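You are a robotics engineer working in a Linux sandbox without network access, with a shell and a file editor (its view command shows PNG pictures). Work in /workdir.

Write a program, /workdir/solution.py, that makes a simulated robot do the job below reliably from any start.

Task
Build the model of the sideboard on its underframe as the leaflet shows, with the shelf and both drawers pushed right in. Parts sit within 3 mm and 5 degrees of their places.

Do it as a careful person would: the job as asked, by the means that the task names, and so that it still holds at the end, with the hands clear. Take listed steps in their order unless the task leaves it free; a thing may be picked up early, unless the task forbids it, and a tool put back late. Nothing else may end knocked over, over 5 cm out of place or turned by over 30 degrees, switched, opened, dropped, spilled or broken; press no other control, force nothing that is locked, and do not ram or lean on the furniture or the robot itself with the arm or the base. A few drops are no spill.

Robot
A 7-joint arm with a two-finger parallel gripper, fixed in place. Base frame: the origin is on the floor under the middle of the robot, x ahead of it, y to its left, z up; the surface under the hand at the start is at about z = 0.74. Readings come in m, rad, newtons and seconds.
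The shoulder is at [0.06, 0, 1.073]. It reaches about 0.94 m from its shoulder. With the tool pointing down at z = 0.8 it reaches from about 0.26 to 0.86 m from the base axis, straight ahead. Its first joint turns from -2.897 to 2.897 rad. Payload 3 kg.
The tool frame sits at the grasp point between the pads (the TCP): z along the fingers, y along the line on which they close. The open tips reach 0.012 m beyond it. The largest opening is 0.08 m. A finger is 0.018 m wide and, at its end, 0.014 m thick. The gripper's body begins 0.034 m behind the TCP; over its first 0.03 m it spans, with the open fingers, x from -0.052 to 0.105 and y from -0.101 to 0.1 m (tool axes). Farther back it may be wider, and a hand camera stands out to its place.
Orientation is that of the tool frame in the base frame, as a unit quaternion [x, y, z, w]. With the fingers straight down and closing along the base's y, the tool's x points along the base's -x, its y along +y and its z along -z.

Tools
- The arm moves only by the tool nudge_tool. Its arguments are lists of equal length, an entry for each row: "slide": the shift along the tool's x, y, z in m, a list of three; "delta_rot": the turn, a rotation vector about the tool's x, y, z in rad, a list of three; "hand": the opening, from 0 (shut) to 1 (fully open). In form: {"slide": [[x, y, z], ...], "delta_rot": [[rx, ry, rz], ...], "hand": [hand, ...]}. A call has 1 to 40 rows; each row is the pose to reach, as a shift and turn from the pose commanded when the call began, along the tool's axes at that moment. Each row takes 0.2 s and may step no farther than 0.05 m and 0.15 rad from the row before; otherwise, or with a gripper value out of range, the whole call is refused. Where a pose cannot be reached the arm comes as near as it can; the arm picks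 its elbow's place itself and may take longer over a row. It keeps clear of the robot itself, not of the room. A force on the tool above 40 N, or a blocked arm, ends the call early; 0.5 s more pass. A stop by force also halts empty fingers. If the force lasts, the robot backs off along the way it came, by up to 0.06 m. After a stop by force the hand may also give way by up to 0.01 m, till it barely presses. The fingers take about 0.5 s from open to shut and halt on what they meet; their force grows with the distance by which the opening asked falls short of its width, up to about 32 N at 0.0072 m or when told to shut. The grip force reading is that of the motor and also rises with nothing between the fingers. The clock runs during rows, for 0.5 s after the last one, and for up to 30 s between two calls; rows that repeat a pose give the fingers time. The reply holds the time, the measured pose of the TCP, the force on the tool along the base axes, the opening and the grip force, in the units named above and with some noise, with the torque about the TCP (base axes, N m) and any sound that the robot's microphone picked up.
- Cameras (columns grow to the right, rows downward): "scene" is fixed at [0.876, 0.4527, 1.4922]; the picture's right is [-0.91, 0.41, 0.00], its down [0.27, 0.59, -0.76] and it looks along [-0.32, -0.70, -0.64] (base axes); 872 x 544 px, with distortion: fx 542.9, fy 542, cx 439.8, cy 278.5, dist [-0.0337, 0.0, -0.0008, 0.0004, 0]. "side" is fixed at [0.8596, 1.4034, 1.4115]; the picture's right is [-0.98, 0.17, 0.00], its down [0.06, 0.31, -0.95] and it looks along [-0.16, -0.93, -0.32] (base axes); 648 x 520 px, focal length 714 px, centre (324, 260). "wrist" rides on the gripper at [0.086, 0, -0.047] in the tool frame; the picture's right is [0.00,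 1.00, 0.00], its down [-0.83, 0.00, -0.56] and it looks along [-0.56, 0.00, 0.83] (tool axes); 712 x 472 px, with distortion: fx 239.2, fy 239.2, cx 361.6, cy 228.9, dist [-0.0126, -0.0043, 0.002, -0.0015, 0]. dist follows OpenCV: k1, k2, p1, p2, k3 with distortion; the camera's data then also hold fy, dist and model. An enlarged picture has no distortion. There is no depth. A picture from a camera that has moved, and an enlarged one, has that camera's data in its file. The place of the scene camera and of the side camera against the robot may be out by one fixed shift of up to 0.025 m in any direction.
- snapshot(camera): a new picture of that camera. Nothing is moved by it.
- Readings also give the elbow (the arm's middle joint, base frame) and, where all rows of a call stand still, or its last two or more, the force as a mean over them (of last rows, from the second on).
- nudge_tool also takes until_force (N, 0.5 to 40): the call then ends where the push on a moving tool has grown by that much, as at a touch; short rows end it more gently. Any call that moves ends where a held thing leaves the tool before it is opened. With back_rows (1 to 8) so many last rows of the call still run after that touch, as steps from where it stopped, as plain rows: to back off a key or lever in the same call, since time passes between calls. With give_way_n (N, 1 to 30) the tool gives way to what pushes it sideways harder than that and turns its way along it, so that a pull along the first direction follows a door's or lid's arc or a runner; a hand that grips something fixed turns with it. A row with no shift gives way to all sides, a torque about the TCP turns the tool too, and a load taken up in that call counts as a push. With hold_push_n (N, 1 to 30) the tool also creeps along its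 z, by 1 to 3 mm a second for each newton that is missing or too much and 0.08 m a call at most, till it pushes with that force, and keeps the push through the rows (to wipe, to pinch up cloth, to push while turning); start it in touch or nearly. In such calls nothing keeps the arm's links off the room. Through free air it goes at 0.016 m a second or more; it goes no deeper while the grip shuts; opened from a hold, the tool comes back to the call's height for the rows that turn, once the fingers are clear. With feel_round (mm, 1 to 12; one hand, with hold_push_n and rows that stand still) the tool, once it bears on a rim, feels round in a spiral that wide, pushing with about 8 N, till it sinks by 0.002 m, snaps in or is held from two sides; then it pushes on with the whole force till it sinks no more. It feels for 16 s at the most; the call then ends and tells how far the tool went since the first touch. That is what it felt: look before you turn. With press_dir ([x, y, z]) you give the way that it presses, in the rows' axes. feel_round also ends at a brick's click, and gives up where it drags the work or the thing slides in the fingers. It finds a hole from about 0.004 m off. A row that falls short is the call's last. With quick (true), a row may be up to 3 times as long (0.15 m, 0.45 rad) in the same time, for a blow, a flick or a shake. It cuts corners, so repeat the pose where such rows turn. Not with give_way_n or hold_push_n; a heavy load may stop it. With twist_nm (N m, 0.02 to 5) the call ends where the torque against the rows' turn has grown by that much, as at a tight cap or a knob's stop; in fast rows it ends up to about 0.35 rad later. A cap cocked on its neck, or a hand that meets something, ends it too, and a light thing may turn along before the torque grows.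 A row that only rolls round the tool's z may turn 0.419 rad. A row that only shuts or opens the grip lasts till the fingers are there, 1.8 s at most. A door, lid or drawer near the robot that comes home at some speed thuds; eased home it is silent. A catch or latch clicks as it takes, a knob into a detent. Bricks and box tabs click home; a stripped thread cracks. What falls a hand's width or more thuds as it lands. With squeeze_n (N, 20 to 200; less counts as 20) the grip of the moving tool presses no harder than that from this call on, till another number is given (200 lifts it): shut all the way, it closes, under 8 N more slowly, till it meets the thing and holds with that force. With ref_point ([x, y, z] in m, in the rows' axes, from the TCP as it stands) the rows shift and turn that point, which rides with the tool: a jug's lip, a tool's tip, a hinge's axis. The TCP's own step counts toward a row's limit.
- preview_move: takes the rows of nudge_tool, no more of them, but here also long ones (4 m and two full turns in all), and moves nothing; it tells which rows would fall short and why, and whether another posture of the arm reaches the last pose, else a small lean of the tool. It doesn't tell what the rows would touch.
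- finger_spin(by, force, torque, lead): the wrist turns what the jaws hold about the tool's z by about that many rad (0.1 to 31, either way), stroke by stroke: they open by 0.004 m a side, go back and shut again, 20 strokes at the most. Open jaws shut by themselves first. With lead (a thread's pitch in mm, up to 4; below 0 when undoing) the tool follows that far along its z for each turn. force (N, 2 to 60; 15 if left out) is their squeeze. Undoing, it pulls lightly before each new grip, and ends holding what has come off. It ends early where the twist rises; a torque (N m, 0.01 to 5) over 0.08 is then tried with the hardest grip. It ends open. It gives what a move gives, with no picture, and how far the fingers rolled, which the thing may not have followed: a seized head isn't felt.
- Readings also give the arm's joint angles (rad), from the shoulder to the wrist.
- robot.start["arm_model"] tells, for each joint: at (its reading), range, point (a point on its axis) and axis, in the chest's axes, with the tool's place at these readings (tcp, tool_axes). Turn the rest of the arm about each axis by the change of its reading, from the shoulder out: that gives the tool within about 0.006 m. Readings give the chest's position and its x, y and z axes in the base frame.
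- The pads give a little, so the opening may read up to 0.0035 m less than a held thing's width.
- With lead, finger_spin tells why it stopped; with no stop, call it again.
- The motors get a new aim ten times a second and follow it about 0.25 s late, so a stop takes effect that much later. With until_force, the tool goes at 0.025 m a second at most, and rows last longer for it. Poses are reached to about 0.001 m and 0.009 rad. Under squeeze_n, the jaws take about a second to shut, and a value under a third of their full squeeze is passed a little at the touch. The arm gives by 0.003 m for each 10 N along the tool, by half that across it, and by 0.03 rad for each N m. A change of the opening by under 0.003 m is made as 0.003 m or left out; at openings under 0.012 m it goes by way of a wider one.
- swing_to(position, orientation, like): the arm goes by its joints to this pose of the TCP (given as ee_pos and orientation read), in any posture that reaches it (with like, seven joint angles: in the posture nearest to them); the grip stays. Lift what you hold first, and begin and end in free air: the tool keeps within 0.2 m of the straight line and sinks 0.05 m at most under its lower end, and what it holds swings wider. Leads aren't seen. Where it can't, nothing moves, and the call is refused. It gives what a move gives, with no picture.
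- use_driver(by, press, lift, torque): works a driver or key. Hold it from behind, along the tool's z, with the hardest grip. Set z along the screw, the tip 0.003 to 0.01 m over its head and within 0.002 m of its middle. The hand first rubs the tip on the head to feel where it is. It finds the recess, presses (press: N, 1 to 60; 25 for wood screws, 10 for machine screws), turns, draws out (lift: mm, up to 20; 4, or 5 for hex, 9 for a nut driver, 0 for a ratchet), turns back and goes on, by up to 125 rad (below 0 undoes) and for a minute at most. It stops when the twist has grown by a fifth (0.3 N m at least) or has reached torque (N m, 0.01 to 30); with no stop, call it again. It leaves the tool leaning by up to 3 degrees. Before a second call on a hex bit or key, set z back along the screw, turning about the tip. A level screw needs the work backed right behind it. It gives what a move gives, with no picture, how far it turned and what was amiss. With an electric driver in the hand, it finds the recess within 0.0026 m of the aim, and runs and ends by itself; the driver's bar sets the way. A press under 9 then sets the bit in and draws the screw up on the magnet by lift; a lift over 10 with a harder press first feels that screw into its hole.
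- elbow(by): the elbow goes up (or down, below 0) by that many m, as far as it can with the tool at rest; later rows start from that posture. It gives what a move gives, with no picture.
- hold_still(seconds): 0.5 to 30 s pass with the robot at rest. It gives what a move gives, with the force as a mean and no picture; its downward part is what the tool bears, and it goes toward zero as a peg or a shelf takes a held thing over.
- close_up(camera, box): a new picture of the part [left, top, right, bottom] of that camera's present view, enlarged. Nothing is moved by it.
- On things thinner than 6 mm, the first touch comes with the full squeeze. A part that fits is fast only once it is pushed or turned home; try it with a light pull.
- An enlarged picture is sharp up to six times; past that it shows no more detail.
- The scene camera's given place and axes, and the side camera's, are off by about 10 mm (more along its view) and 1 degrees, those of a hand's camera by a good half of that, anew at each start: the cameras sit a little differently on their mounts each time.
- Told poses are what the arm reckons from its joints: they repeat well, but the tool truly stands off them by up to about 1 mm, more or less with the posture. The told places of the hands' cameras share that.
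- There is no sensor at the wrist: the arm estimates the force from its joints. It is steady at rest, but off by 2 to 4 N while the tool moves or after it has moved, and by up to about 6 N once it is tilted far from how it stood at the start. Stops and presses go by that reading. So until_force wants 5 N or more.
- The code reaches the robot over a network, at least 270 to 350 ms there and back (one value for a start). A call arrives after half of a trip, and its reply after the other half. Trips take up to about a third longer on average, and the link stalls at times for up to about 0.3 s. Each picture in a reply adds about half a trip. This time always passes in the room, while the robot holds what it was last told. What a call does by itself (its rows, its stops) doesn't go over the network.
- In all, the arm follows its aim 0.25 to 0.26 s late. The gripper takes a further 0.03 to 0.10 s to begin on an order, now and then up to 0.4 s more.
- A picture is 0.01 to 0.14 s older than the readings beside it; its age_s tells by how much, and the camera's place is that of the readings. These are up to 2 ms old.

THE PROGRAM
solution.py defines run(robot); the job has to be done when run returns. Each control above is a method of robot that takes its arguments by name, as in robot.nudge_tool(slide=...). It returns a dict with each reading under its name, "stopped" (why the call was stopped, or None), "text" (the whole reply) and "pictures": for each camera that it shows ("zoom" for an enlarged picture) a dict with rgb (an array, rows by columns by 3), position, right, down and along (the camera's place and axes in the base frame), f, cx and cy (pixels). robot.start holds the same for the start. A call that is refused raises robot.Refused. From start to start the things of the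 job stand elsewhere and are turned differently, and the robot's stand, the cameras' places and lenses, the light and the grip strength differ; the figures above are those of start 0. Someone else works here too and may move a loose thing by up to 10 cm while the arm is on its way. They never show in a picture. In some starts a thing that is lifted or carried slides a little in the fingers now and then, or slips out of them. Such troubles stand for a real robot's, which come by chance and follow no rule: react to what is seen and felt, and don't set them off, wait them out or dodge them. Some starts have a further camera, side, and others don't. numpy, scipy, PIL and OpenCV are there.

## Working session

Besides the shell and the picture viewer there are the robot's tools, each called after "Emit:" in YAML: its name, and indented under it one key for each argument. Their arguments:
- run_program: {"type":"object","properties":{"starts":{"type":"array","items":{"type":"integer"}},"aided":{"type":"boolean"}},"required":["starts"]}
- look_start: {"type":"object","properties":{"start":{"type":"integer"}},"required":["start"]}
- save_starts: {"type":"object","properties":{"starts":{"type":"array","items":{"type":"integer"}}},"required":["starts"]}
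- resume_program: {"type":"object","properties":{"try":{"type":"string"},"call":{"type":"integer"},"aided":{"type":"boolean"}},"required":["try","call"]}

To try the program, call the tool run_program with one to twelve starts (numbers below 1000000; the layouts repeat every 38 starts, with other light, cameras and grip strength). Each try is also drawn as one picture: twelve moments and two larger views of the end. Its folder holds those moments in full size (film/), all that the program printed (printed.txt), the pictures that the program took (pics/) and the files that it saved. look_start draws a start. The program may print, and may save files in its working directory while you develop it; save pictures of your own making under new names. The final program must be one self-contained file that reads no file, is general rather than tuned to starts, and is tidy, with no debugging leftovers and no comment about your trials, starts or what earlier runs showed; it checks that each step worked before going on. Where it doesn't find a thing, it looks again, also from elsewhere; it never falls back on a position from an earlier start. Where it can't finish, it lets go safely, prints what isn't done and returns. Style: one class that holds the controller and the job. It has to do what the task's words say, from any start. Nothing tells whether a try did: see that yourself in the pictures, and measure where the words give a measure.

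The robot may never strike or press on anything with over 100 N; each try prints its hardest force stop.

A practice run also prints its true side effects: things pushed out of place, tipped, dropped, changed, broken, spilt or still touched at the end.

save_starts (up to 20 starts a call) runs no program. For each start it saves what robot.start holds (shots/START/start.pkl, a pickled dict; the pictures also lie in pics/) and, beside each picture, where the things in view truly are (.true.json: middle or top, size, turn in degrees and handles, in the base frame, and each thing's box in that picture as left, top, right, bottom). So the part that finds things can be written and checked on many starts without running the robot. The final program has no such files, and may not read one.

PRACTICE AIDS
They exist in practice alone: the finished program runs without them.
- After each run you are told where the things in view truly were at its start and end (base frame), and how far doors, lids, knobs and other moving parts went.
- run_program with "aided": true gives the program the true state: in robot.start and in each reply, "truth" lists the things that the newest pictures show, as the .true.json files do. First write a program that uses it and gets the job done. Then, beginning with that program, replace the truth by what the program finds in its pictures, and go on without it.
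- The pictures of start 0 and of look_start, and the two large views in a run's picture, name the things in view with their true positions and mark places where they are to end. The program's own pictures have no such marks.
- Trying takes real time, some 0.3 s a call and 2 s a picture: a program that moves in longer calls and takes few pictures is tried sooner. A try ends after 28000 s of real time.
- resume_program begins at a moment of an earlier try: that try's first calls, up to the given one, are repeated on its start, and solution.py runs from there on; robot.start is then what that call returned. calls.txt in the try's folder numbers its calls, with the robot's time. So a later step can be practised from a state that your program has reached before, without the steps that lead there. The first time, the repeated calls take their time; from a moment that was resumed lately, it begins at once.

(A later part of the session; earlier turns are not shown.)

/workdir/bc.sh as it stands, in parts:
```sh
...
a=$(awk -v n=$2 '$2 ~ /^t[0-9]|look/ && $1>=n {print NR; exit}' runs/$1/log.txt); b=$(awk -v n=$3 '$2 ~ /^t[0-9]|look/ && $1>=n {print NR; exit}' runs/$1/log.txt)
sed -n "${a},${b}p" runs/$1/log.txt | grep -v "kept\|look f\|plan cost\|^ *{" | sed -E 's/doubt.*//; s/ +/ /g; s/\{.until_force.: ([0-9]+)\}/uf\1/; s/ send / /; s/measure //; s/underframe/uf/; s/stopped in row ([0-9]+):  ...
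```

```bash
cd /workdir; python3 dr.py 040 44,46,50,52,54,56,58,60,61,62,63,69 260 | head -70; for s in 50 62; do echo "== $s"; grep -n "locate underframe\|NOTE seek underframe\|^STEP" runs/040_start$s/log.txt | python3 -c "
import sys,re
for l in sys.stdin:
    if 'STEP' in l: st=l.strip(); continue
    m=re.search(r'd \[([^|]*)\|([^\]]*)',l)
    if 'seek' in l or max(abs(float(v)) for v in m.group(1).split())>3: print(st,'|',l.strip()[:130])
"; done; grep "NOTE inspect" runs/040_start56/log.txt
```

```text
== 44
2: M SLIP ck70 s.82 M n0.02 M off0.4
7: M SLIP ck191 s.90 n0.09 down n0.11 M off0.8
10: n0.52 M SLIP ck379 s.93 n0.02 down n0.11 M f438 M off0.5
11: M SLIP ck470 s.94 n0.09 down n0.11 M off0.4
14: M SLIP ck588 s.91 M off3.4
== 46
1: M SLIP ck52 s.90 M off0.4
3: M SLIP ck104 s.88 n2.68 DRAG F40@116 f117 s.88 n2.87 DRAG s.88 n0.14 M off0.4
15: M SLIP ck476 s.96 n0.08 down n0.11 M
== 50
== 52
== 54
== 56
== 58
1: M SLIP ck62 s.92 M SLIP ck79 s.89 M off0.8
== 60
== 61
== 62
0: M SLIP ck26 s.84 M off0.5
10: M n0.75 SLIP ck295 s.94 n0.72 down n0.12 M off0.5
17: n0.07 down M SLIP ck623 s.86 M
== 63
10: n0.03 miss@344 miss@345 n0.07 M off0.2
== 69
== 50
610:STEP 15 shelf | 665:     locate underframe sup 0.73 n830 d [-0.49 5.03 -0.21 | -1.7 0.1 1.5]
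610:STEP 15 shelf | 683:     locate underframe sup 0.72 n825 d [-0.03 5.88 0.19 | 0.5 -1.7 -2.9]
610:STEP 15 shelf | 701:     locate underframe sup 0.71 n826 d [-0.02 5.34 0.21 | -1.0 1.3 3.3]
610:STEP 15 shelf | 719:     locate underframe sup 0.72 n828 d [-0.58 5.85 -0.17 | -0.3 0.4 -14.6]
610:STEP 15 shelf | 737:     locate underframe sup 0.74 n819 d [0.40 5.03 0.13 | -0.1 -1.2 1.0]
610:STEP 15 shelf | 755:     locate underframe sup 0.74 n820 d [0.07 5.56 -0.03 | 0.5 -0.8 0.4]
610:STEP 15 shelf | 773:     locate underframe sup 0.71 n828 d [-0.27 4.90 -0.45 | -0.1 1.3 -16.8]
610:STEP 15 shelf | 791:     locate underframe sup 0.71 n832 d [-0.13 4.83 0.06 | 1.1 -1.0 -9.0]
610:STEP 15 shelf | 1195:     locate underframe sup 0.70 n737 d [-0.41 5.26 0.38 | -1.7 2.2 0.1]
== 62
891:STEP 16 lower drawer | 955:     locate underframe sup 0.78 n715 d [-0.21 3.32 -0.19 | 0.9 0.2 9.9]
891:STEP 16 lower drawer | 991:     locate underframe sup 0.76 n743 d [-0.00 3.17 -0.14 | -0.0 0.3 11.1]
891:STEP 16 lower drawer | 1016:     locate underframe sup 0.79 n704 d [-0.12 3.26 -0.07 | -0.4 -0.4 11.9]
NOTE inspect 2.3/0.76/771 1.3/0.90/52 1.8/0.82/609 2.1/0.87/842 1.7/0.80/161 2.1/0.78/211 1.6/0.75/200 2.2/0.80/204 0.7/0.92/204 1.1/0.92/85 0.4/0.98/60 0.0/0.00/0 0.0/0.00/0 0.0/0.00/0 0.0/0.00/0
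NOTE inspect 4.7/0.73/606 5.4/0.98/25 1.4/0.84/602 1.8/0.85/845 2.3/0.78/232 2.7/0.74/213 1.9/0.76/232 1.5/0.83/204 1.3/0.94/204 1.2/0.83/84 0.4/0.97/61 0.8/0.99/60 0.0/0.00/0 0.0/0.00/0 0.0/0.00/0 0.0/0.00/0 1.1/0.80/96 1.3/0.79/86
```

```bash
cd /workdir && sed -n 610,760p runs/040_start50/log.txt | grep -v "plan cost\|kept\|swivel" | sed -E 's/doubt.*//; s/ q[-0-9.,]* / /; s/ +/ /g' | cut -c1-170
```

```text
STEP 15 shelf
MOUNT shelf effort 0.08 polar [-0.21 0.78 0.82 2.78 -0.32 -0.84]
 328 t660 send n46 err [0.56 -0.17 -0.40 | 1.1 -4.3 -2.8] F[0.42, 0.59, -4.51] w79.8 
 329 look f556 off [0.60 -0.15 -0.02 | 0.1 -1.8 -0.7]
 locate upright rack sup 0.69 n376 d [0.34 -0.49 -0.09 | 0.1 0.3 -1.0]
 measure shelf sup 0.52 n107 d [-0.10 -0.02 0.12 | 0.0 1.7 1.6] 
 330 t662 send n4 err [0.47 0.34 -0.06 | -0.2 3.4 -2.5] F[0.9, -1.3, -3.8] w79.8 
 331 t664 send n8 {'until_force': 9} err [0.47 -0.16 -0.21 | -0.2 3.4 -2.5] F[0.1, 0.2, -4.1] w79.8 
 332 t666 send n1 err [0.44 -0.25 -0.20 | -0.2 3.2 -2.4] F[0.03, 0.17, -4.13] w74.5 
 333 t668 send n6 err [0.14 0.25 -0.00 | -0.2 3.2 -2.4] F[1.7, 0.4, -2.4] w74.5 
 334 look f239 off [0.43 0.08 -0.09 | -0.9 -1.2 -0.6]
 hold sup 0.76 w447 d(tool) [0.18 0.30 0.27 | 0.3 0.6 -0.3] 
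 337 t681 send n32 err [-0.12 0.07 0.18 | 3.9 -0.9 1.4] F[0.0, 1.7, 0.2] w74.5 
 338 t683 send n7 {'until_force': 8} err [0.18 -0.13 -0.22 | 3.9 -0.9 1.4] F[-0.1, 1.7, -1.0] w74.5 
 339 t688 send n17 err [0.09 -0.38 1.37 | -3.7 -7.4 1.4] F[1.8, 1.8, 3.3] w74.2 
 340 t690 send n6 err [-0.01 0.12 -0.53 | -1.9 0.4 1.4] F[0.8, 2.3, -1.4] w74.2 
 341 look f239 off [-0.00 0.23 0.22 | -1.2 2.5 0.3]
 likeliest 0.0:0.64/214/1426 7.1:0.82/416/1628
 hold sup 0.82 w416 d(tool) [-5.61 0.00 0.33 | -0.4 30.4 0.2] 
CK 341 shelf level real 1083
 342 t693 send n6 err [0.12 -0.10 0.17 | -0.4 -2.1 -0.3] F[0.5, 0.6, -1.9] w74.2 [-49.90 -110.53 47.63 | 1021.8 919.2 -1436.7] 
 344 t697 send n7 err [-0.46 0.56 0.40 | -3.4 -0.7 -2.1] F[0.09, 1.53, -1.63] w74.2 [39.00 -71.45 89.79 | 1213.7 1208.4 -1207.9] 
 345 look f239 off [-0.41 0.14 -0.05 | 0.9 2.5 1.5]
 hold sup 0.83 w418 d(tool) [-0.07 -0.30 -0.09 | 0.4 -1.3 -0.2] 
 locate underframe sup 0.73 n783 d [-1.01 0.81 0.35 | -0.2 -1.3 4.0]
 346 t700 send n6 err [0.11 0.53 -0.33 | -2.9 -2.3 2.4] F[-0.9, 1.2, -2.7] w74.2 [38.33 -51.97 89.44 | 1210.5 1212.2 -1205.0] 
 347 look f239 off [0.04 -0.17 0.04 | 0.8 2.2 1.2]
 hold sup 0.76 w387 d(tool) [0.13 -1.31 -0.02 | -0.5 -0.7 0.6] 
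 locate underframe sup 0.72 n829 d [0.19 -0.12 -0.33 | 1.2 -0.3 -0.7]
 348 t702 send n2 err [0.16 0.34 0.22 | -1.6 -2.5 0.8] F[-0.1, 0.5, -1.3] w74.2 [38.57 -47.81 89.94 | 1210.7 1211.9 -1207.4] 
 349 t703 send n4 {'until_force': 10} err [0.13 -0.31 -0.60 | -1.6 -2.5 0.8] F[-1.4, 1.6, -0.8] w74.2 [39.11 -40.45 89.13 | 1210.7 1211.9 -1207.4] 
 350 look f239 off [0.21 0.13 -0.21 | 0.6 2.5 -0.5]
 hold sup 0.65 w256 d(tool) [-0.03 -0.36 0.02 | -0.1 -0.3 0.2] 
 shove sup 0.75 [-0.02 0.10 0.26 | 6.9 -0.7 0.2]
 SLIDE 77 at 0.0 0.0 shove -0.5 held 0.4
 351 t706 send n5 {'until_force': 10} err [-0.59 0.44 -0.25 | -1.0 -5.2 4.7] F[-4.2, 2.3, -1.3] w74.2 [38.63 -33.47 89.61 | 1208.1 1216.6 -1205.1] 
 352 look f239 off [0.03 0.14 0.14 | 1.8 2.7 0.3]
 hold sup 0.65 w223 d(tool) [-0.03 -0.10 -0.01 | 0.4 0.2 -0.2] 
 shove sup 0.76 [-0.38 4.84 -0.48 | -7.8 0.2 1.9]
 SLIDE 69 at 0.0 0.0 shove 5.6 held 0.1
 353 t708 send n5 err [0.33 -0.14 -0.69 | 7.1 -1.2 -0.2] F[-0.4, 1.4, -2.2] w74.2 [38.91 -51.41 89.46 | 1203.9 1211.5 -1215.6] 
 354 look f239 off [-0.18 0.27 0.61 | 0.9 0.8 -1.3]
 hold sup 0.79 w372 d(tool) [-0.04 -0.24 0.01 | 0.4 0.4 -0.3] 
 locate underframe sup 0.73 n830 d [-0.49 5.03 -0.21 | -1.7 0.1 1.5]
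 355 t710 send n2 err [0.03 -0.32 -0.01 | 5.9 -1.9 -1.6] F[-0.6, 1.1, -1.4] w74.2 [39.34 -47.54 90.24 | 1206.1 1211.3 -1215.6] 
 356 t711 send n4 {'until_force': 10} err [-0.11 0.03 -0.21 | 5.9 -1.9 -1.6] F[0.0, 1.1, -2.1] w74.2 [39.14 -40.86 90.03 | 1206.1 1211.3 -1215.6] 
 357 look f239 off [-0.13 -0.18 0.04 | 0.7 0.8 -1.0]
 hold sup 0.68 w263 d(tool) [-0.02 0.01 0.01 | -0.4 0.0 0.4] 
 shove sup 0.74 [0.17 0.06 0.30 | 2.7 -0.5 0.1]
 SLIDE 77 at 0.0 1.3 shove -0.2 held 0.0
 358 t714 send n5 {'until_force': 10} err [0.03 0.18 -0.73 | 6.1 -2.1 0.1] F[-2.7, 1.6, 0.4] w74.2 [38.81 -32.83 89.52 | 1204.8 1212.4 -1214.5] 
 359 look f239 off [-0.08 -0.10 -0.18 | 0.7 1.0 -0.8]
 hold sup 0.63 w237 d(tool) [-0.00 -0.23 0.04 | -0.1 -0.3 0.2] 
 shove sup 0.76 [0.10 6.00 0.04 | -2.1 -1.6 -2.1]
 SLIDE 69 at 0.0 1.3 shove 6.1 held 0.2
 360 t716 send n5 err [0.19 -0.76 -0.44 | 2.3 5.0 -1.3] F[-0.7, 1.2, -2.3] w74.2 [40.51 -51.17 88.65 | 1206.7 1203.8 -1211.8] 
 361 look f239 off [0.15 0.16 0.07 | -1.2 2.8 -0.1]
 hold sup 0.78 w371 d(tool) [-0.05 -0.18 -0.02 | 0.5 0.1 -0.3] 
 locate underframe sup 0.72 n825 d [-0.03 5.88 0.19 | 0.5 -1.7 -2.9]
 362 t718 send n2 err [-0.19 0.19 -0.43 | 5.4 4.3 2.1] F[-0.9, 0.7, -2.7] w74.2 [39.71 -48.03 88.56 | 1201.9 1206.6 -1212.1] 
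 363 t720 send n4 {'until_force': 10} err [-0.02 0.15 -0.14 | -2.7 4.9 0.9] F[0.3, 1.2, -0.5] w74.2 [39.75 -40.86 89.20 | 1209.2 1204.2 -1205.9] 
 364 look f239 off [0.26 -0.15 0.14 | 0.1 2.4 -0.6]
 hold sup 0.65 w248 d(tool) [0.11 -0.24 0.07 | 1.0 -0.8 -0.8] 
 shove sup 0.77 [0.31 0.22 -0.05 | 3.1 0.2 0.6]
 SLIDE 77 at 1.3 0.0 shove -0.0 held 0.3
 365 t722 send n5 {'until_force': 10} err [-0.26 0.67 -0.45 | -3.5 4.7 -2.4] F[-1.2, 0.7, -1.2] w74.2 [39.73 -33.37 88.93 | 1212.4 1202.6 -1207.6] 
 366 look f239 off [-0.00 0.18 -0.41 | -0.9 3.2 -1.3]
 hold sup 0.62 w229 d(tool) [-0.02 -0.16 -0.04 | 0.2 0.3 -0.1] 
 shove sup 0.75 [-0.31 5.70 0.05 | 3.8 0.7 4.4]
 SLIDE 69 at 1.3 0.0 shove 5.5 held 0.2
 367 t724 send n5 err [0.67 0.20 0.03 | -3.6 4.8 -3.0] F[0.8, 2.2, -2.4] w74.2 [38.69 -51.34 88.50 | 1212.9 1202.3 -1208.0] 
 368 look f239 off [0.03 -0.39 -0.23 | -0.1 3.0 -0.1]
 hold sup 0.78 w378 d(tool) [-0.08 -0.27 -0.04 | -0.3 0.5 0.3] 
 locate underframe sup 0.71 n826 d [-0.02 5.34 0.21 | -1.0 1.3 3.3]
 369 t726 send n2 err [-0.32 -0.06 0.22 | 0.0 -0.8 -7.2] F[-0.3, -0.5, -2.2] w74.2 [39.79 -47.99 88.85 | 1214.7 1206.6 -1214.6] 
 370 t728 send n4 {'until_force': 10} err [-0.16 0.38 0.01 | 0.0 -0.8 -7.2] F[0.2, 1.0, -2.3] w74.2 [39.33 -41.12 88.65 | 1214.7 1206.6 -1214.6] 
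 371 look f239 off [-0.15 -0.30 0.05 | -0.2 1.0 -1.6]
 hold sup 0.59 w188 d(tool) [0.12 -0.17 0.06 | 0.4 -1.0 -0.2] 
 shove sup 0.75 [0.11 0.55 -0.20 | 3.3 -0.5 1.3]
 SLIDE 77 at 0.0 -1.3 shove 0.3 held 0.2
 372 t730 send n5 {'until_force': 10} err [-0.28 0.04 -0.12 | -1.1 -3.0 3.3] F[-2.9, 3.1, -0.3] w74.2 [38.88 -32.98 88.71 | 1208.7 1213.7 -1206.0] 
 373 look f239 off [-0.01 0.06 -0.13 | -0.3 1.9 1.5]
 hold sup 0.58 w176 d(tool) [-0.04 -0.27 -0.03 | -0.7 0.4 0.6] 
 shove sup 0.74 [-0.54 5.66 -0.38 | -4.8 -0.3 -13.3]
 SLIDE 69 at 0.0 -1.3 shove 5.6 held 0.3
 374 t732 send n5 err [0.06 -0.18 0.05 | 0.4 -3.4 -0.8] F[0.1, 0.5, -1.4] w74.2 [38.25 -51.59 89.74 | 1210.5 1212.4 -1210.3] 
 375 look f239 off [-0.05 0.07 0.18 | 0.5 2.5 0.4]
 hold sup 0.79 w382 d(tool) [-0.06 -0.15 -0.03 | 0.2 0.6 -0.1] 
 locate underframe sup 0.72 n828 d [-0.58 5.85 -0.17 | -0.3 0.4 -14.6]
 376 t734 send n2 err [0.06 0.59 0.15 | -0.1 -1.0 5.3] F[-0.1, 1.6, -0.7] w74.2 [37.18 -48.04 89.71 | 1205.6 1212.7 -1205.3] 
 377 t736 send n4 {'until_force': 10} err [-0.52 0.32 0.25 | 1.6 -0.2 -3.5] F[-0.1, 1.2, -1.9] w74.2 [38.42 -41.37 89.68 | 1210.5 1207.9 -1213.2] 
 378 look f239 off [0.18 -0.05 0.16 | -0.1 0.4 0.2]
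 hold sup 0.61 w187 d(tool) [0.01 -0.20 0.04 | 0.0 -0.2 0.1] 
 shove sup 0.73 [-0.04 0.04 -0.12 | 2.6 -0.4 0.9]
 SLIDE 77 at -1.3 -0.0 shove -0.2 held 0.2
 379 t738 send n5 {'until_force': 10} err [-0.97 0.44 0.38 | 0.0 -3.7 -0.9] F[-2.8, 2.8, -2.1] w74.2 [38.39 -33.78 90.10 | 1211.0 1212.5 -1210.2] 
 380 look f239 off [0.16 0.01 -0.05 | 0.8 3.4 1.3]
 hold sup 0.66 w235 d(tool) [-0.03 -0.13 0.01 | -0.4 -0.0 0.4] 
 shove sup 0.73 [0.13 4.82 -0.32 | -4.4 -2.0 1.6]
 SLIDE 69 at -1.3 -0.0 shove 5.3 held 0.2
 381 t740 send n5 err [-0.13 0.10 -0.32 | 1.9 -0.7 -3.9] F[1.4, 0.4, -1.3] w74.2 [39.28 -51.93 90.67 | 1210.7 1208.3 -1213.8] 
 382 look f239 off [-0.01 -0.19 0.04 | 0.1 0.2 0.1]
 hold sup 0.80 w386 d(tool) [0.00 -0.03 -0.02 | 0.1 0.0 -0.1] 
 locate underframe sup 0.74 n819 d [0.40 5.03 0.13 | -0.1 -1.2 1.0]
 383 t742 send n2 err [-0.06 -0.34 -0.19 | 2.7 -1.4 -4.9] F[1.0, 0.4, -3.4] w74.2 [39.67 -47.61 90.80 | 1211.0 1208.7 -1215.3] 
 384 t744 send n4 {'until_force': 10} err [0.26 0.18 0.21 | 0.2 -2.6 -5.1] F[-0.6, 0.8, -1.6] w74.2 [39.09 -40.67 91.39 | 1213.6 1209.5 -1213.3] 
 385 look f239 off [0.37 0.40 0.12 | -0.9 2.7 0.1]
 hold sup 0.71 w302 d(tool) [-0.04 -0.28 0.00 | -0.3 0.2 0.4] 
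 shove sup 0.74 [-0.48 -0.14 -0.47 | -0.7 -0.5 0.9]
 SLIDE 77 at 0.0 2.2 shove -0.0 held 0.3
 386 t746 send n5 {'until_force': 10} err [-0.65 0.59 -0.08 | 3.0 -1.0 -2.6] F[-2.0, 0.9, -2.4] w74.2 [39.11 -33.64 90.87 | 1209.0 1209.4 -1213.8] 
 387 look f239 off [-0.33 0.01 -0.02 | 0.3 2.5 1.0]
 hold sup 0.73 w328 d(tool) [-0.01 -0.13 0.02 | -0.1 -0.1 0.2] 
 shove sup 0.77 [-0.08 5.51 -0.67 | -4.1 -0.7 0.9]
 SLIDE 69 at 0.0 2.2 shove 5.9 held 0.1
 388 t748 send n5 err [-0.10 -0.40 -0.35 | 2.6 -3.5 -5.2] F[-2.3, 0.2, -1.6] w74.2 [40.85 -51.61 90.31 | 1211.9 1210.7 -1215.6] 
 389 look f239 off [-0.11 -0.00 -0.32 | 0.8 2.3 -0.1]
 hold sup 0.80 w376 d(tool) [0.02 -0.05 -0.01 | 0.8 -0.1 -0.5] 
 locate underframe sup 0.74 n820 d [0.07 5.56 -0.03 | 0.5 -0.8 0.4]
 390 t750 send n2 err [0.17 -0.14 0.02 | 2.3 6.1 2.6] F[0.2, 0.7, -1.9] w74.2 [39.90 -47.54 90.15 | 1203.6 1204.5 -1208.9] 
 391 t752 send n4 {'until_force': 10} err [0.39 -0.52 0.12 | 2.3 6.1 2.6] F[0.7, 1.1, -2.1] w74.2 [40.08 -40.14 90.24 | 1203.6 1204.5 -1208.9] 
 392 look f239 off [-0.01 0.12 0.00 | -0.3 1.2 -0.7]
 hold sup 0.71 w340 d(tool) [-0.02 -0.13 -0.00 | -0.5 0.5 0.5] 
```

```bash
cd /workdir && for s in 037_start{43,45,47,49,51,53,55,57,59,67,77} 040_start{44,46,50,52,54,56,58,60,61,62,63,69} 039_start71; do echo -n "$s: "; grep "SLIDE\|^STEP 1[567]" runs/$s/log.txt | awk '/STEP/{printf " | "} /SLIDE/{if ($7>1.5+0.1*(81-$2) || $9>2+0.2*(81-$2)) printf "X%d(%.0f,%.0f) ",81-$2,$7,$9; else if ($2<70) printf "ok@%s,%s ",$4,$5}'; echo; done; cat src/25_kit.py
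```

```text
037_start43:  | ok@0.0,0.0  | ok@0.0,0.0  | ok@0.0,0.0 
037_start45:  | ok@0.0,0.0  | ok@0.0,0.0  | ok@0.0,0.0 
037_start47:  | ok@0.0,0.0  | ok@0.0,0.0  | ok@0.0,0.0 
037_start49:  | ok@0.0,0.0  | X4(3,1) ok@0.0,1.3  | ok@0.0,0.0 
037_start51:  | ok@0.0,0.0  | ok@0.0,0.0  | ok@0.0,0.0 
037_start53:  | ok@0.0,0.0  | X12(10,0) X12(10,5) ok@1.3,0.0  | ok@0.0,0.0 
037_start55:  | ok@0.0,0.0  | ok@0.0,0.0  | ok@0.0,0.0 
037_start57:  | X4(-0,5) ok@0.0,1.3  | ok@0.0,0.0  | ok@0.0,0.0 
037_start59:  | ok@0.0,0.0  | ok@0.0,0.0  | ok@0.0,0.0 
037_start67:  | X4(0,7) ok@0.0,1.3  | ok@0.0,0.0  | ok@0.0,0.0 
037_start77:  | X12(3,0) ok@0.0,1.3  | ok@0.0,0.0  | ok@0.0,0.0 
040_start44:  | ok@0.0,0.0  | ok@0.0,0.0  | ok@0.0,0.0 
040_start46:  | ok@0.0,0.0  | ok@0.0,0.0  | ok@0.0,0.0 
040_start50:  | X12(6,0) X12(6,0) X12(6,0) X12(6,0) X12(5,0) X12(6,0) X12(4,0) X12(5,0) X12(5,0) ok@0.0,0.0  | ok@0.0,0.0  | ok@0.0,0.0 
040_start52:  | ok@0.0,0.0  | ok@0.0,0.0  | ok@0.0,0.0 
040_start54:  | ok@0.0,0.0  | ok@0.0,0.0  | ok@0.0,0.0 
040_start56:  | ok@0.0,0.0  | ok@0.0,0.0  | ok@0.0,0.0 
040_start58:  | ok@0.0,0.0  | ok@0.0,0.0  | ok@0.0,0.0 
040_start60:  | ok@0.0,0.0  | ok@0.0,0.0  | ok@0.0,0.0 
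040_start61:  | ok@0.0,0.0  | X12(5,0) ok@0.0,1.3  | ok@0.0,0.0 
040_start62:  | ok@0.0,0.0  | X4(3,1) X4(3,1) X4(4,0) X4(3,2) X4(3,1) X4(4,1) X4(3,1) X4(4,0) X4(3,1) ok@0.0,0.0  | ok@0.0,0.0 
040_start63:  | ok@0.0,0.0  | ok@0.0,0.0  | ok@0.0,0.0 
040_start69:  | ok@0.0,0.0  | ok@0.0,0.0  | ok@0.0,0.0 
039_start71:  | X4(0,7) ok@0.0,1.3  | ok@0.0,0.0  | ok@0.0,0.0 
# ---------------------------------------------------------------- the kit (mm)
# The model's x runs along it, its y to the back. Plates have their thickness along their own x.

STATIONS = (-163, -78, 0, 78, 163)
BAYS = [(a + b) / 2 for a, b in zip(STATIONS, STATIONS[1:])]
RACK_SLOTS = [-87.5 + 35 * k for k in range(6)]
MORTISES = [box(about(x, 7.7), 16.7, (0, 11)) for x in STATIONS]
UPRIGHT = [box(7, 89.5, (10.5, 96.5))] + [box(7, about(y, 16), (0, 107)) for y in (-22.5, 22.5)]
LEAFLET_SLOPE = pose(turn=(np.pi / 3, 0, 0))
KNOB = at_mm(0, -51.3, 19.35) @ pose(turn=(np.pi / 2, 0, 0))
HALF_TURN = flat(0, 0, 0, np.pi)


def rack_shape(slot):
    return make_shape([box(200, 100, (0, 30))], [box(about(x, slot), 100, (8, 30)) for x in RACK_SLOTS])


SHAPES = {
    "underframe": make_shape([box(300, about(y, 14), (24, 36)) for y in (-22.5, 22.5)]
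                             + [box(about(x, 18), 84, (0, 24)) for x in (-135, 135)],
                             rings=[(at_mm(x, y, 44), 1.8) for x in (-120, 120) for y in (-22.5, 22.5)]),
    "bottom board": make_shape([box(342, 44.6, (0, 11))], MORTISES + [box(319, (13.3, 19.0), (5, 11))],
                               [(at_mm(x, 0, 11), 3.35) for x in (-120, 120)]),
    "top board": make_shape([box(348, 44.6, (0, 11))], MORTISES),
    "upright": make_shape(UPRIGHT),
    "grooved upright": make_shape(UPRIGHT, [box((-3.5, -1.1), 89.5, (50.5, 56.5))]),
    "wide panel": make_shape([box(5, 76.6, (0, 94))]),
    "narrow panel": make_shape([box(5, 69.5, (0, 94))]),
    "door": make_shape([box(5, 77, (0, 94))]),
    "shelf": make_shape([box(5, 74.4, (0, 80.5))]),
    "drawer": make_shape([box(69.8, 80, (0, 38.7))], [box(61.8, (-35, 36), (3, 38.7))], [(KNOB, 5.3)]),
    "upright rack": rack_shape(8.4),
    "panel rack": rack_shape(6.4),
    "leaflet": join([(make_shape([box(420, (6, 306), (-2, 0)), box((8, 191), (30, 80), (0, 0.3))]), LEAFLET_SLOPE)]),
}
# Heights of the edges by which a thing is found from above.
LEVELS = {"underframe": (36,), "bottom board": (11,), "top board": (11,), "drawer": (38.7,), "upright rack": (30, 104.5, 115),
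          "panel rack": (30, 102), "leaflet": (5, 26, 69, 265)}
PANELS = ("wide panel", "narrow panel", "door")
RACK_CONTENTS = {
    "upright rack": ["grooved upright"] * 2 + ["upright"] * 3 + ["shelf"],
    "panel rack": ["door", "door", "wide panel", "narrow panel", "narrow panel", "wide panel"],
}
PLATES = {kind for contents in RACK_CONTENTS.values() for kind in contents}
PARTS = PLATES | {"bottom board", "top board", "drawer"}


def in_slot(index):
    """Where a plate stands in a rack."""
    return at_mm(RACK_SLOTS[index], 0, 8)


def board_grips(depth, off_middle=0):
    """Across the board, the finger tips so many mm below its top."""
    return [make_grip(tool_at(x, 0, 23 - depth, yaw), 44.6, 7.4) for yaw in (0, 180) for x in {off_middle, -off_middle}]


def face_grips(kind):
    """On a plate's two faces, from above."""
    thickness, height = (7, 79) if "upright" in kind else (5, 78)
    return [make_grip(tool_at(0, 0, height, yaw), thickness, 9) for yaw in (90, -90)]


def drawer_grips(*leans):
    """Across a drawer at its front, the hand leaning back from the model."""
    return [make_grip(tool_at(0, -37, 36, 90, -lean), 69.8, 11) for lean in leans]


def spare_grips(kind):
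    """Grips by which to move a part that stands or lies badly."""
    if "board" in kind:
        return [grip for depth in (9, 4.5) for off_middle in (0, 35, 70, 105) for grip in board_grips(depth, off_middle)]
    if kind == "drawer":
        places = ([(0, y, 90, 69.8) for y in (0, -25, 25)] + [(x, y, 90, 4) for x in (-32.9, 32.9) for y in (-10, 10)]
                  + [(x, y, 0, width) for x in (-18, 18) for y, width in ((38, 4), (-37.5, 5))])
        return [make_grip(tool_at(x, y, 33, yaw + turn, lean), width, 11, 0.2 * (width < 10))
                for x, y, yaw, width in places for turn in (0, 180) for lean in (0, 20, -20, 30)]
    thickness, width, height = np.ptp(SHAPES[kind].hull, axis=0) / MM
    shoulder = height - 10.5 * ("upright" in kind)
    on_faces = [tool_at(0, side * (width / 2 - 9), shoulder - 9, yaw, 45 * side * np.sign(yaw)) for side in (1, -1) for yaw in (90, -90)]
    width, standing, places, inward = (61, 109.5, [106.3], 0.2) if "upright" in kind else (width, height - 6, [height - 18, height / 2], 0)
    on_edges = []
    for side, yaw in ((1, 0), (-1, 180)):
        on_edges += [tool_at(side * inward * lean, 0, standing, yaw, lean) for lean in (15, 20, 25, 30, 35)]
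        on_edges += [tool_at(-side * (lift - thickness / 2), 0, place - deeper, yaw, -lean) @ turn for place in places
                     for lean, lift, deeper, turn in ((45, 15.2, 0, EYE), (90, 12.3, 0, EYE), (90, 12.3, 0, HALF_TURN), (125, 15.3, 3.5, HALF_TURN))
                     if lean > 45 or place > height / 2]
    return [make_grip(tool, width, 10) for tool in on_edges] + [make_grip(tool, thickness, 14, 0.9) for tool in on_faces]


def next_grip(kind, rest):
    """The tool pose by which a part is best taken again from where it is put down to rest."""
    if kind not in PLATES:
        return (drawer_grips(28) if kind == "drawer" else board_grips(9))[0].pose
    return rest @ (SHELF_GRIPS if kind == "shelf" else face_grips(kind))[0].pose if rest[2, 2] > 0.5 else tool_at(0, -45, 15, -90, 45)


def upper_face(kind, where):
    """Points on the face of a part that looks up."""
    hull, face = SHAPES[kind].hull, np.eye(3)[np.abs(where[2, :3]).argmax()]
    shares = np.array(list(itertools.product((-0.3, 0, 0.3), repeat=3))) * (1 - face) + 0.5 * np.sign(where[2, :3]) * face
    return apply(where, hull.mean(0) + np.unique(shares, axis=0) * np.ptp(hull, axis=0))


def like_poses(kind):
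    """The turns of a part that change nothing: a plate may stand on either end."""
    return [EYE, pose((0, 0, SHAPES[kind].hull[1, 2]), (np.pi, 0, 0))][:1 + (kind in PLATES)]


def lying(kind, roll=0, pitch=0, height=0):
    """Poses of a part with its middle over the origin and its lowest corner so high; a plate's top end is toward -y."""
    faces = [pose(turn=[[0, -side, 0], [0, 0, -1], [side, 0, 0]]) for side in (1, -1)] if kind in PLATES else [EYE]
    turns = [pose(turn=np.radians((roll, pitch, 0))) @ face for face in faces]
    spots = [apply(turn, corners(SHAPES[kind])) for turn in turns]
    return [shifted(turn, (*-points.mean(0)[:2], height * MM - points[:, 2].min())) for turn, points in zip(turns, spots)]


def leaning(kind):
    """Poses of a part that has come to rest on or against something."""
    if kind in PLATES:
        tilts = [(0, 0)] + [tilt for angle in (10, 25, 40, 57, 73, 90) for tilt in ((-angle, 0), (0, angle))]
        return [lying(kind, *tilt, height)[0] for tilt in tilts for height in (0, 14, 30, 47) if height != 14 or not any(tilt)]
    tilts = [(0, 0), (0, 4), (0, 8), (0, 13), (0, 20)] + [(angle, 0) for angle in (15, -15, 35, -35, 55, -55)]
    return [lying(kind, *tilt, height)[0] for tilt in tilts for height in (0, 11, 24, 38) if not any(tilt) or height in (0, 38)]


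SHELF_LEVEL = pose(turn=[[0, 1, 0], [0, 0, -1], [-1, 0, 0]])
SHELF_PIVOT = at_mm(0, 0, 4)
SHELF_GRIPS = [make_grip(tool_at(0, 0, 69.5, 180, 52) @ inv(SHELF_PIVOT), 74.4, 10)]
BAY_DEPTH = 80.9 * MM
```

```bash
cd /workdir && python3 - <<'E'
import cv2,numpy as np
ims=[cv2.imread(f'runs/040_start50/fit{n:04d}.jpg') for n in (334,341,345,352)]
cv2.imwrite('/tmp/m.png',np.vstack([np.hstack(ims[:2]),np.hstack(ims[2:])]))
E
sed -n 891,975p runs/040_start62/log.txt | grep -v "plan cost\|swivel" | sed -E 's/doubt.*//; s/ q[-0-9.,]* / /; s/ +/ /g' | cut -c1-170 | head -60; grep -h -B4 "shelf level" runs/037_*/log.txt runs/040_*/log.txt | grep "hold sup" | cut -c1-90
```

```text
STEP 16 lower drawer
MOUNT drawer effort 0.03 polar [-0.25 0.6 0.78 0.83 0.36 -0.33]
 492 t1040 send n14 err [-0.11 -0.09 0.21 | -3.1 5.0 1.1] F[-1.6, 1.0, -0.6] w79.8 
 493 look f239 off [-0.10 -0.02 -0.13 | 0.4 -2.7 1.2]
 locate drawer sup 0.88 n236 d [-0.38 0.98 0.12 | 1.3 1.0 1.6]
 494 t1042 send n4 err [0.18 0.36 0.25 | -3.7 3.8 -2.5] F[-1.8, -0.2, -1.3] w79.8 
 495 t1044 send n7 {'until_force': 9} err [-0.12 -0.14 0.14 | 3.7 -0.6 -1.0] F[-1.8, 1.0, -0.1] w79.8 
 496 t1046 send n1 err [-0.11 -0.12 0.23 | 3.4 -0.5 -0.9] F[-1.58, 1.03, -0.29] w69.3 
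 497 t1048 send n6 err [-0.41 0.58 0.03 | 2.8 1.3 -0.7] F[-1.8, 1.2, -1.7] w69.3 [227.28 12.37 49.81 | -0.0 2.4 588.8] 
 498 look f239 off [0.05 -0.24 -0.03 | 0.1 -2.2 0.1]
 kept 0.83 w606 [-0.36 0.70 -0.41 | -2.0 9.9 1.1]
 hold sup 0.83 w605 d(tool) [-0.36 0.70 -0.41 | -2.0 9.9 1.1] 
 499 t1050 send n5 err [0.53 0.41 -0.38 | 3.1 -0.6 -0.8] F[-2.2, 0.9, -0.6] w69.3 
 500 t1055 send n10 err [-0.50 0.43 -0.31 | -1.8 0.1 4.7] F[-2.9, -0.4, 0.6] w69.3 
 502 t1058 send n4 err [-0.05 0.67 0.04 | 0.3 7.1 2.3] F[-1.1, 0.6, 0.1] w69.3 
 504 t1063 send n8 err [-0.91 -0.35 0.55 | 4.5 -3.7 7.0] F[-1.3, 1.14, -1.2] w69.3 [38.93 -111.54 47.69 | 3.6 4.6 7.0] 
 505 look f239 off [-0.33 0.12 -0.05 | 0.3 0.1 1.9]
 kept 0.79 w642 [0.80 0.05 -0.56 | -0.2 -4.6 -0.2]
 hold sup 0.79 w641 d(tool) [0.80 0.05 -0.56 | -0.2 -4.6 -0.2] 
 locate underframe sup 0.75 n739 d [0.39 0.30 0.67 | 4.5 -0.1 -2.9]
 506 t1065 send n6 err [0.12 -0.86 -0.29 | -2.5 2.0 -2.0] F[-1.6, 0.1, -1.3] w69.3 [40.02 -91.69 47.34 | -2.0 -2.5 -2.0] 
 507 look f239 off [-0.07 0.12 -0.02 | -1.1 -0.9 0.3]
 kept 0.80 w517 [0.81 0.24 -0.55 | -1.1 -4.5 0.2]
 hold sup 0.80 w517 d(tool) [0.81 0.24 -0.55 | -1.1 -4.5 0.2] 
 locate underframe sup 0.79 n756 d [0.22 0.18 -0.17 | -1.0 -0.9 1.9]
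 508 t1067 send n2 err [0.02 -0.09 -0.19 | -0.6 -3.5 -3.5] F[-2.0, 1.9, -1.1] w69.3 [39.24 -87.61 47.63 | 3.5 -0.6 -3.5] 
 509 t1069 send n4 {'until_force': 10} err [-1.28 -0.34 -0.00 | 2.9 9.1 -0.6] F[-4.7, 1.1, 0.0] w69.3 [39.27 -82.36 47.38 | -9.2 2.8 -0.6] 
 510 look f239 off [-0.36 -0.34 0.15 | -1.6 -1.6 0.1]
 kept 0.78 w466 [0.21 0.41 -0.21 | -1.2 -5.4 0.7]
 hold sup 0.78 w465 d(tool) [0.21 0.41 -0.21 | -1.2 -5.4 0.7] 
 shove sup 0.74 [0.15 2.74 0.20 | 4.7 0.0 5.7]
 SLIDE 77 at 0.0 0.0 shove 2.7 held 0.7
 511 t1071 send n4 err [-0.01 -0.02 0.34 | 4.6 -2.6 -2.6] F[-0.3, 0.0, -0.5] w69.3 [38.94 -91.66 49.04 | 2.6 4.7 -2.6] 
 512 look f239 off [-0.06 -0.28 0.29 | -0.1 1.2 1.0]
 kept 0.79 w498 [0.07 -0.01 0.07 | 0.8 9.4 -0.6]
 hold sup 0.79 w497 d(tool) [0.07 -0.01 0.07 | 0.8 9.4 -0.6] 
 locate underframe sup 0.75 n795 d [0.14 2.33 -0.10 | 0.3 -0.1 5.4]
 513 t1073 send n2 err [-0.35 -0.08 0.26 | -0.1 0.8 -0.5] F[-1.8, 0.2, -0.6] w69.3 [39.11 -88.13 48.84 | -0.8 -0.1 -0.5] 
 514 t1074 send n4 {'until_force': 10} err [-1.15 -0.37 0.14 | -0.6 5.1 1.4] F[-5.4, 0.3, -1.7] w69.3 [39.34 -82.08 48.58 | -5.1 -0.6 1.4] 
 515 look f239 off [-0.22 -0.00 -0.01 | -0.8 -1.5 1.1]
 kept 0.75 w431 [-0.20 -0.25 0.14 | -0.8 6.2 0.5]
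 hold sup 0.75 w430 d(tool) [-0.20 -0.25 0.14 | -0.8 6.2 0.5] 
 shove sup 0.75 [-0.06 3.04 0.49 | 4.7 1.0 10.4]
 SLIDE 77 at 0.0 1.3 shove 3.2 held 0.6
 516 t1077 send n4 err [0.00 -0.18 0.27 | 0.9 7.0 -0.6] F[-0.5, -0.7, 0.6] w69.3 [40.08 -91.99 47.72 | -7.0 0.9 -0.6] 
 517 look f239 off [0.03 0.00 0.06 | -1.5 -0.4 0.0]
 kept 0.79 w465 [0.12 -0.04 -0.16 | -0.2 -6.1 -0.3]
 hold sup 0.79 w464 d(tool) [0.12 -0.04 -0.16 | -0.2 -6.1 -0.3] 
 locate underframe sup 0.79 n757 d [0.03 2.38 0.11 | 0.2 0.8 10.4]
 518 t1078 send n2 err [0.21 0.21 0.29 | 1.5 1.1 -0.0] F[-2.6, 0.3, -1.3] w69.3 [39.65 -87.58 47.95 | -1.1 1.5 -0.0] 
 519 t1080 send n4 {'until_force': 10} err [-0.39 -0.15 0.17 | 1.0 5.4 1.9] F[-4.8, 0.7, 0.4] w69.3 [39.95 -81.34 47.68 | -5.4 1.0 1.9] 
 520 look f239 off [0.20 -0.03 0.15 | -1.0 -2.1 0.6]
 kept 0.78 w438 [-0.08 -0.11 0.05 | -1.2 -1.2 0.3]
 hold sup 0.78 w437 d(tool) [-0.08 -0.11 0.05 | -1.2 -1.2 0.3] 
 shove sup 0.76 [-0.14 3.52 -0.08 | 6.1 1.2 9.6]
 SLIDE 77 at 1.3 0.0 shove 3.6 held 0.2
 521 t1082 send n4 err [-0.09 0.02 -0.52 | 0.8 -0.2 -0.2] F[-1.6, 0.0, -1.2] w69.3 [38.96 -91.83 46.28 | 0.2 0.8 -0.2] 
 522 look f239 off [-0.01 0.16 0.02 | -1.4 -0.2 1.5]
 kept 0.76 w416 [0.41 0.31 -0.34 | 1.0 -16.7 -1.0]
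 hold sup 0.76 w415 d(tool) [0.41 0.31 -0.34 | 1.0 -16.7 -1.0] 
     hold sup 0.83 w497 d(tool) [-8.70 0.01 1.96 | -0.5 26.6 0.3] doubt [0.7  0.29 0.32 0.
     hold sup 0.86 w485 d(tool) [-7.65 -0.00 1.70 | 0.8 28.7 -0.3] doubt [0.78 0.3  0.36 0
     hold sup 0.82 w455 d(tool) [-7.87 -0.17 1.94 | -0.1 27.5 0.0] doubt [0.7  0.27 0.41 1
     hold sup 0.86 w543 d(tool) [-3.13 -0.45 -1.95 | -0.9 50.3 0.5] doubt [0.49 0.22 0.27 
     hold sup 0.81 w519 d(tool) [-1.18 0.35 -1.33 | -1.2 19.3 0.8] doubt [0.15 0.17 0.09 1
     hold sup 0.80 w476 d(tool) [-1.66 0.02 -1.57 | 1.8 29.8 -1.2] doubt [0.15 0.16 0.1  1
     hold sup 0.86 w610 d(tool) [-2.44 -0.41 -3.09 | -0.9 52.6 0.5] doubt [0.46 0.21 0.19 
     hold sup 0.76 w482 d(tool) [-5.19 0.03 -1.08 | 4.9 39.9 -2.7] doubt [0.61 0.29 0.34 1
     hold sup 0.81 w422 d(tool) [-6.46 0.02 0.38 | 0.6 40.6 -0.5] doubt [0.68 0.28 0.35 1.
     hold sup 0.80 w519 d(tool) [-2.49 -0.48 -2.00 | -3.3 47.1 1.5] doubt [0.49 0.23 0.23 
     hold sup 0.87 w534 d(tool) [-3.23 -0.61 -0.61 | 3.6 45.4 -1.9] doubt [0.49 0.25 0.27 
     hold sup 0.68 w333 d(tool) [-9.93 -0.29 8.72 | -0.7 -97.5 0.6] doubt [0.48 0.2  0.4  
     hold sup 0.80 w465 d(tool) [-3.51 0.11 -1.24 | -2.5 33.6 1.3] doubt [0.63 0.28 0.33 1
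     hold sup 0.82 w416 d(tool) [-5.61 0.00 0.33 | -0.4 30.4 0.2] doubt [0.79 0.29 0.51 1.
     hold sup 0.75 w394 d(tool) [-1.14 -0.23 -1.17 | -2.7 14.1 1.7] doubt [0.15 0.17 0.1  
     hold sup 0.85 w423 d(tool) [-3.93 -0.38 -0.43 | 2.1 41.3 -1.1] doubt [0.71 0.26 0.42 
     hold sup 0.85 w447 d(tool) [-6.54 -0.01 1.42 | 1.3 22.4 -0.8] doubt [0.76 0.28 0.44 1
     hold sup 0.87 w494 d(tool) [-5.47 -0.27 -0.78 | -0.0 50.8 0.4] doubt [0.61 0.27 0.36 
     hold sup 0.72 w406 d(tool) [-3.75 -0.43 -1.91 | 6.9 54.0 -4.5] doubt [0.48 0.24 0.29 
     hold sup 0.76 w396 d(tool) [-7.88 0.03 1.51 | 2.0 35.8 -1.1] doubt [0.69 0.29 0.42 1.
     hold sup 0.77 w354 d(tool) [-9.87 0.06 3.76 | 2.5 25.2 -1.5] doubt [0.85 0.28 0.51 1.
     hold sup 0.86 w483 d(tool) [-3.26 -0.47 -1.41 | 2.8 51.9 -1.8] doubt [0.55 0.25 0.34 
     hold sup 0.84 w479 d(tool) [-1.37 -0.01 -1.63 | 1.7 41.0 -0.8] doubt [0.43 0.19 0.23 
     hold sup 0.81 w459 d(tool) [-6.15 -0.03 -0.70 | 2.3 41.6 -1.4] doubt [0.73 0.29 0.4  
```

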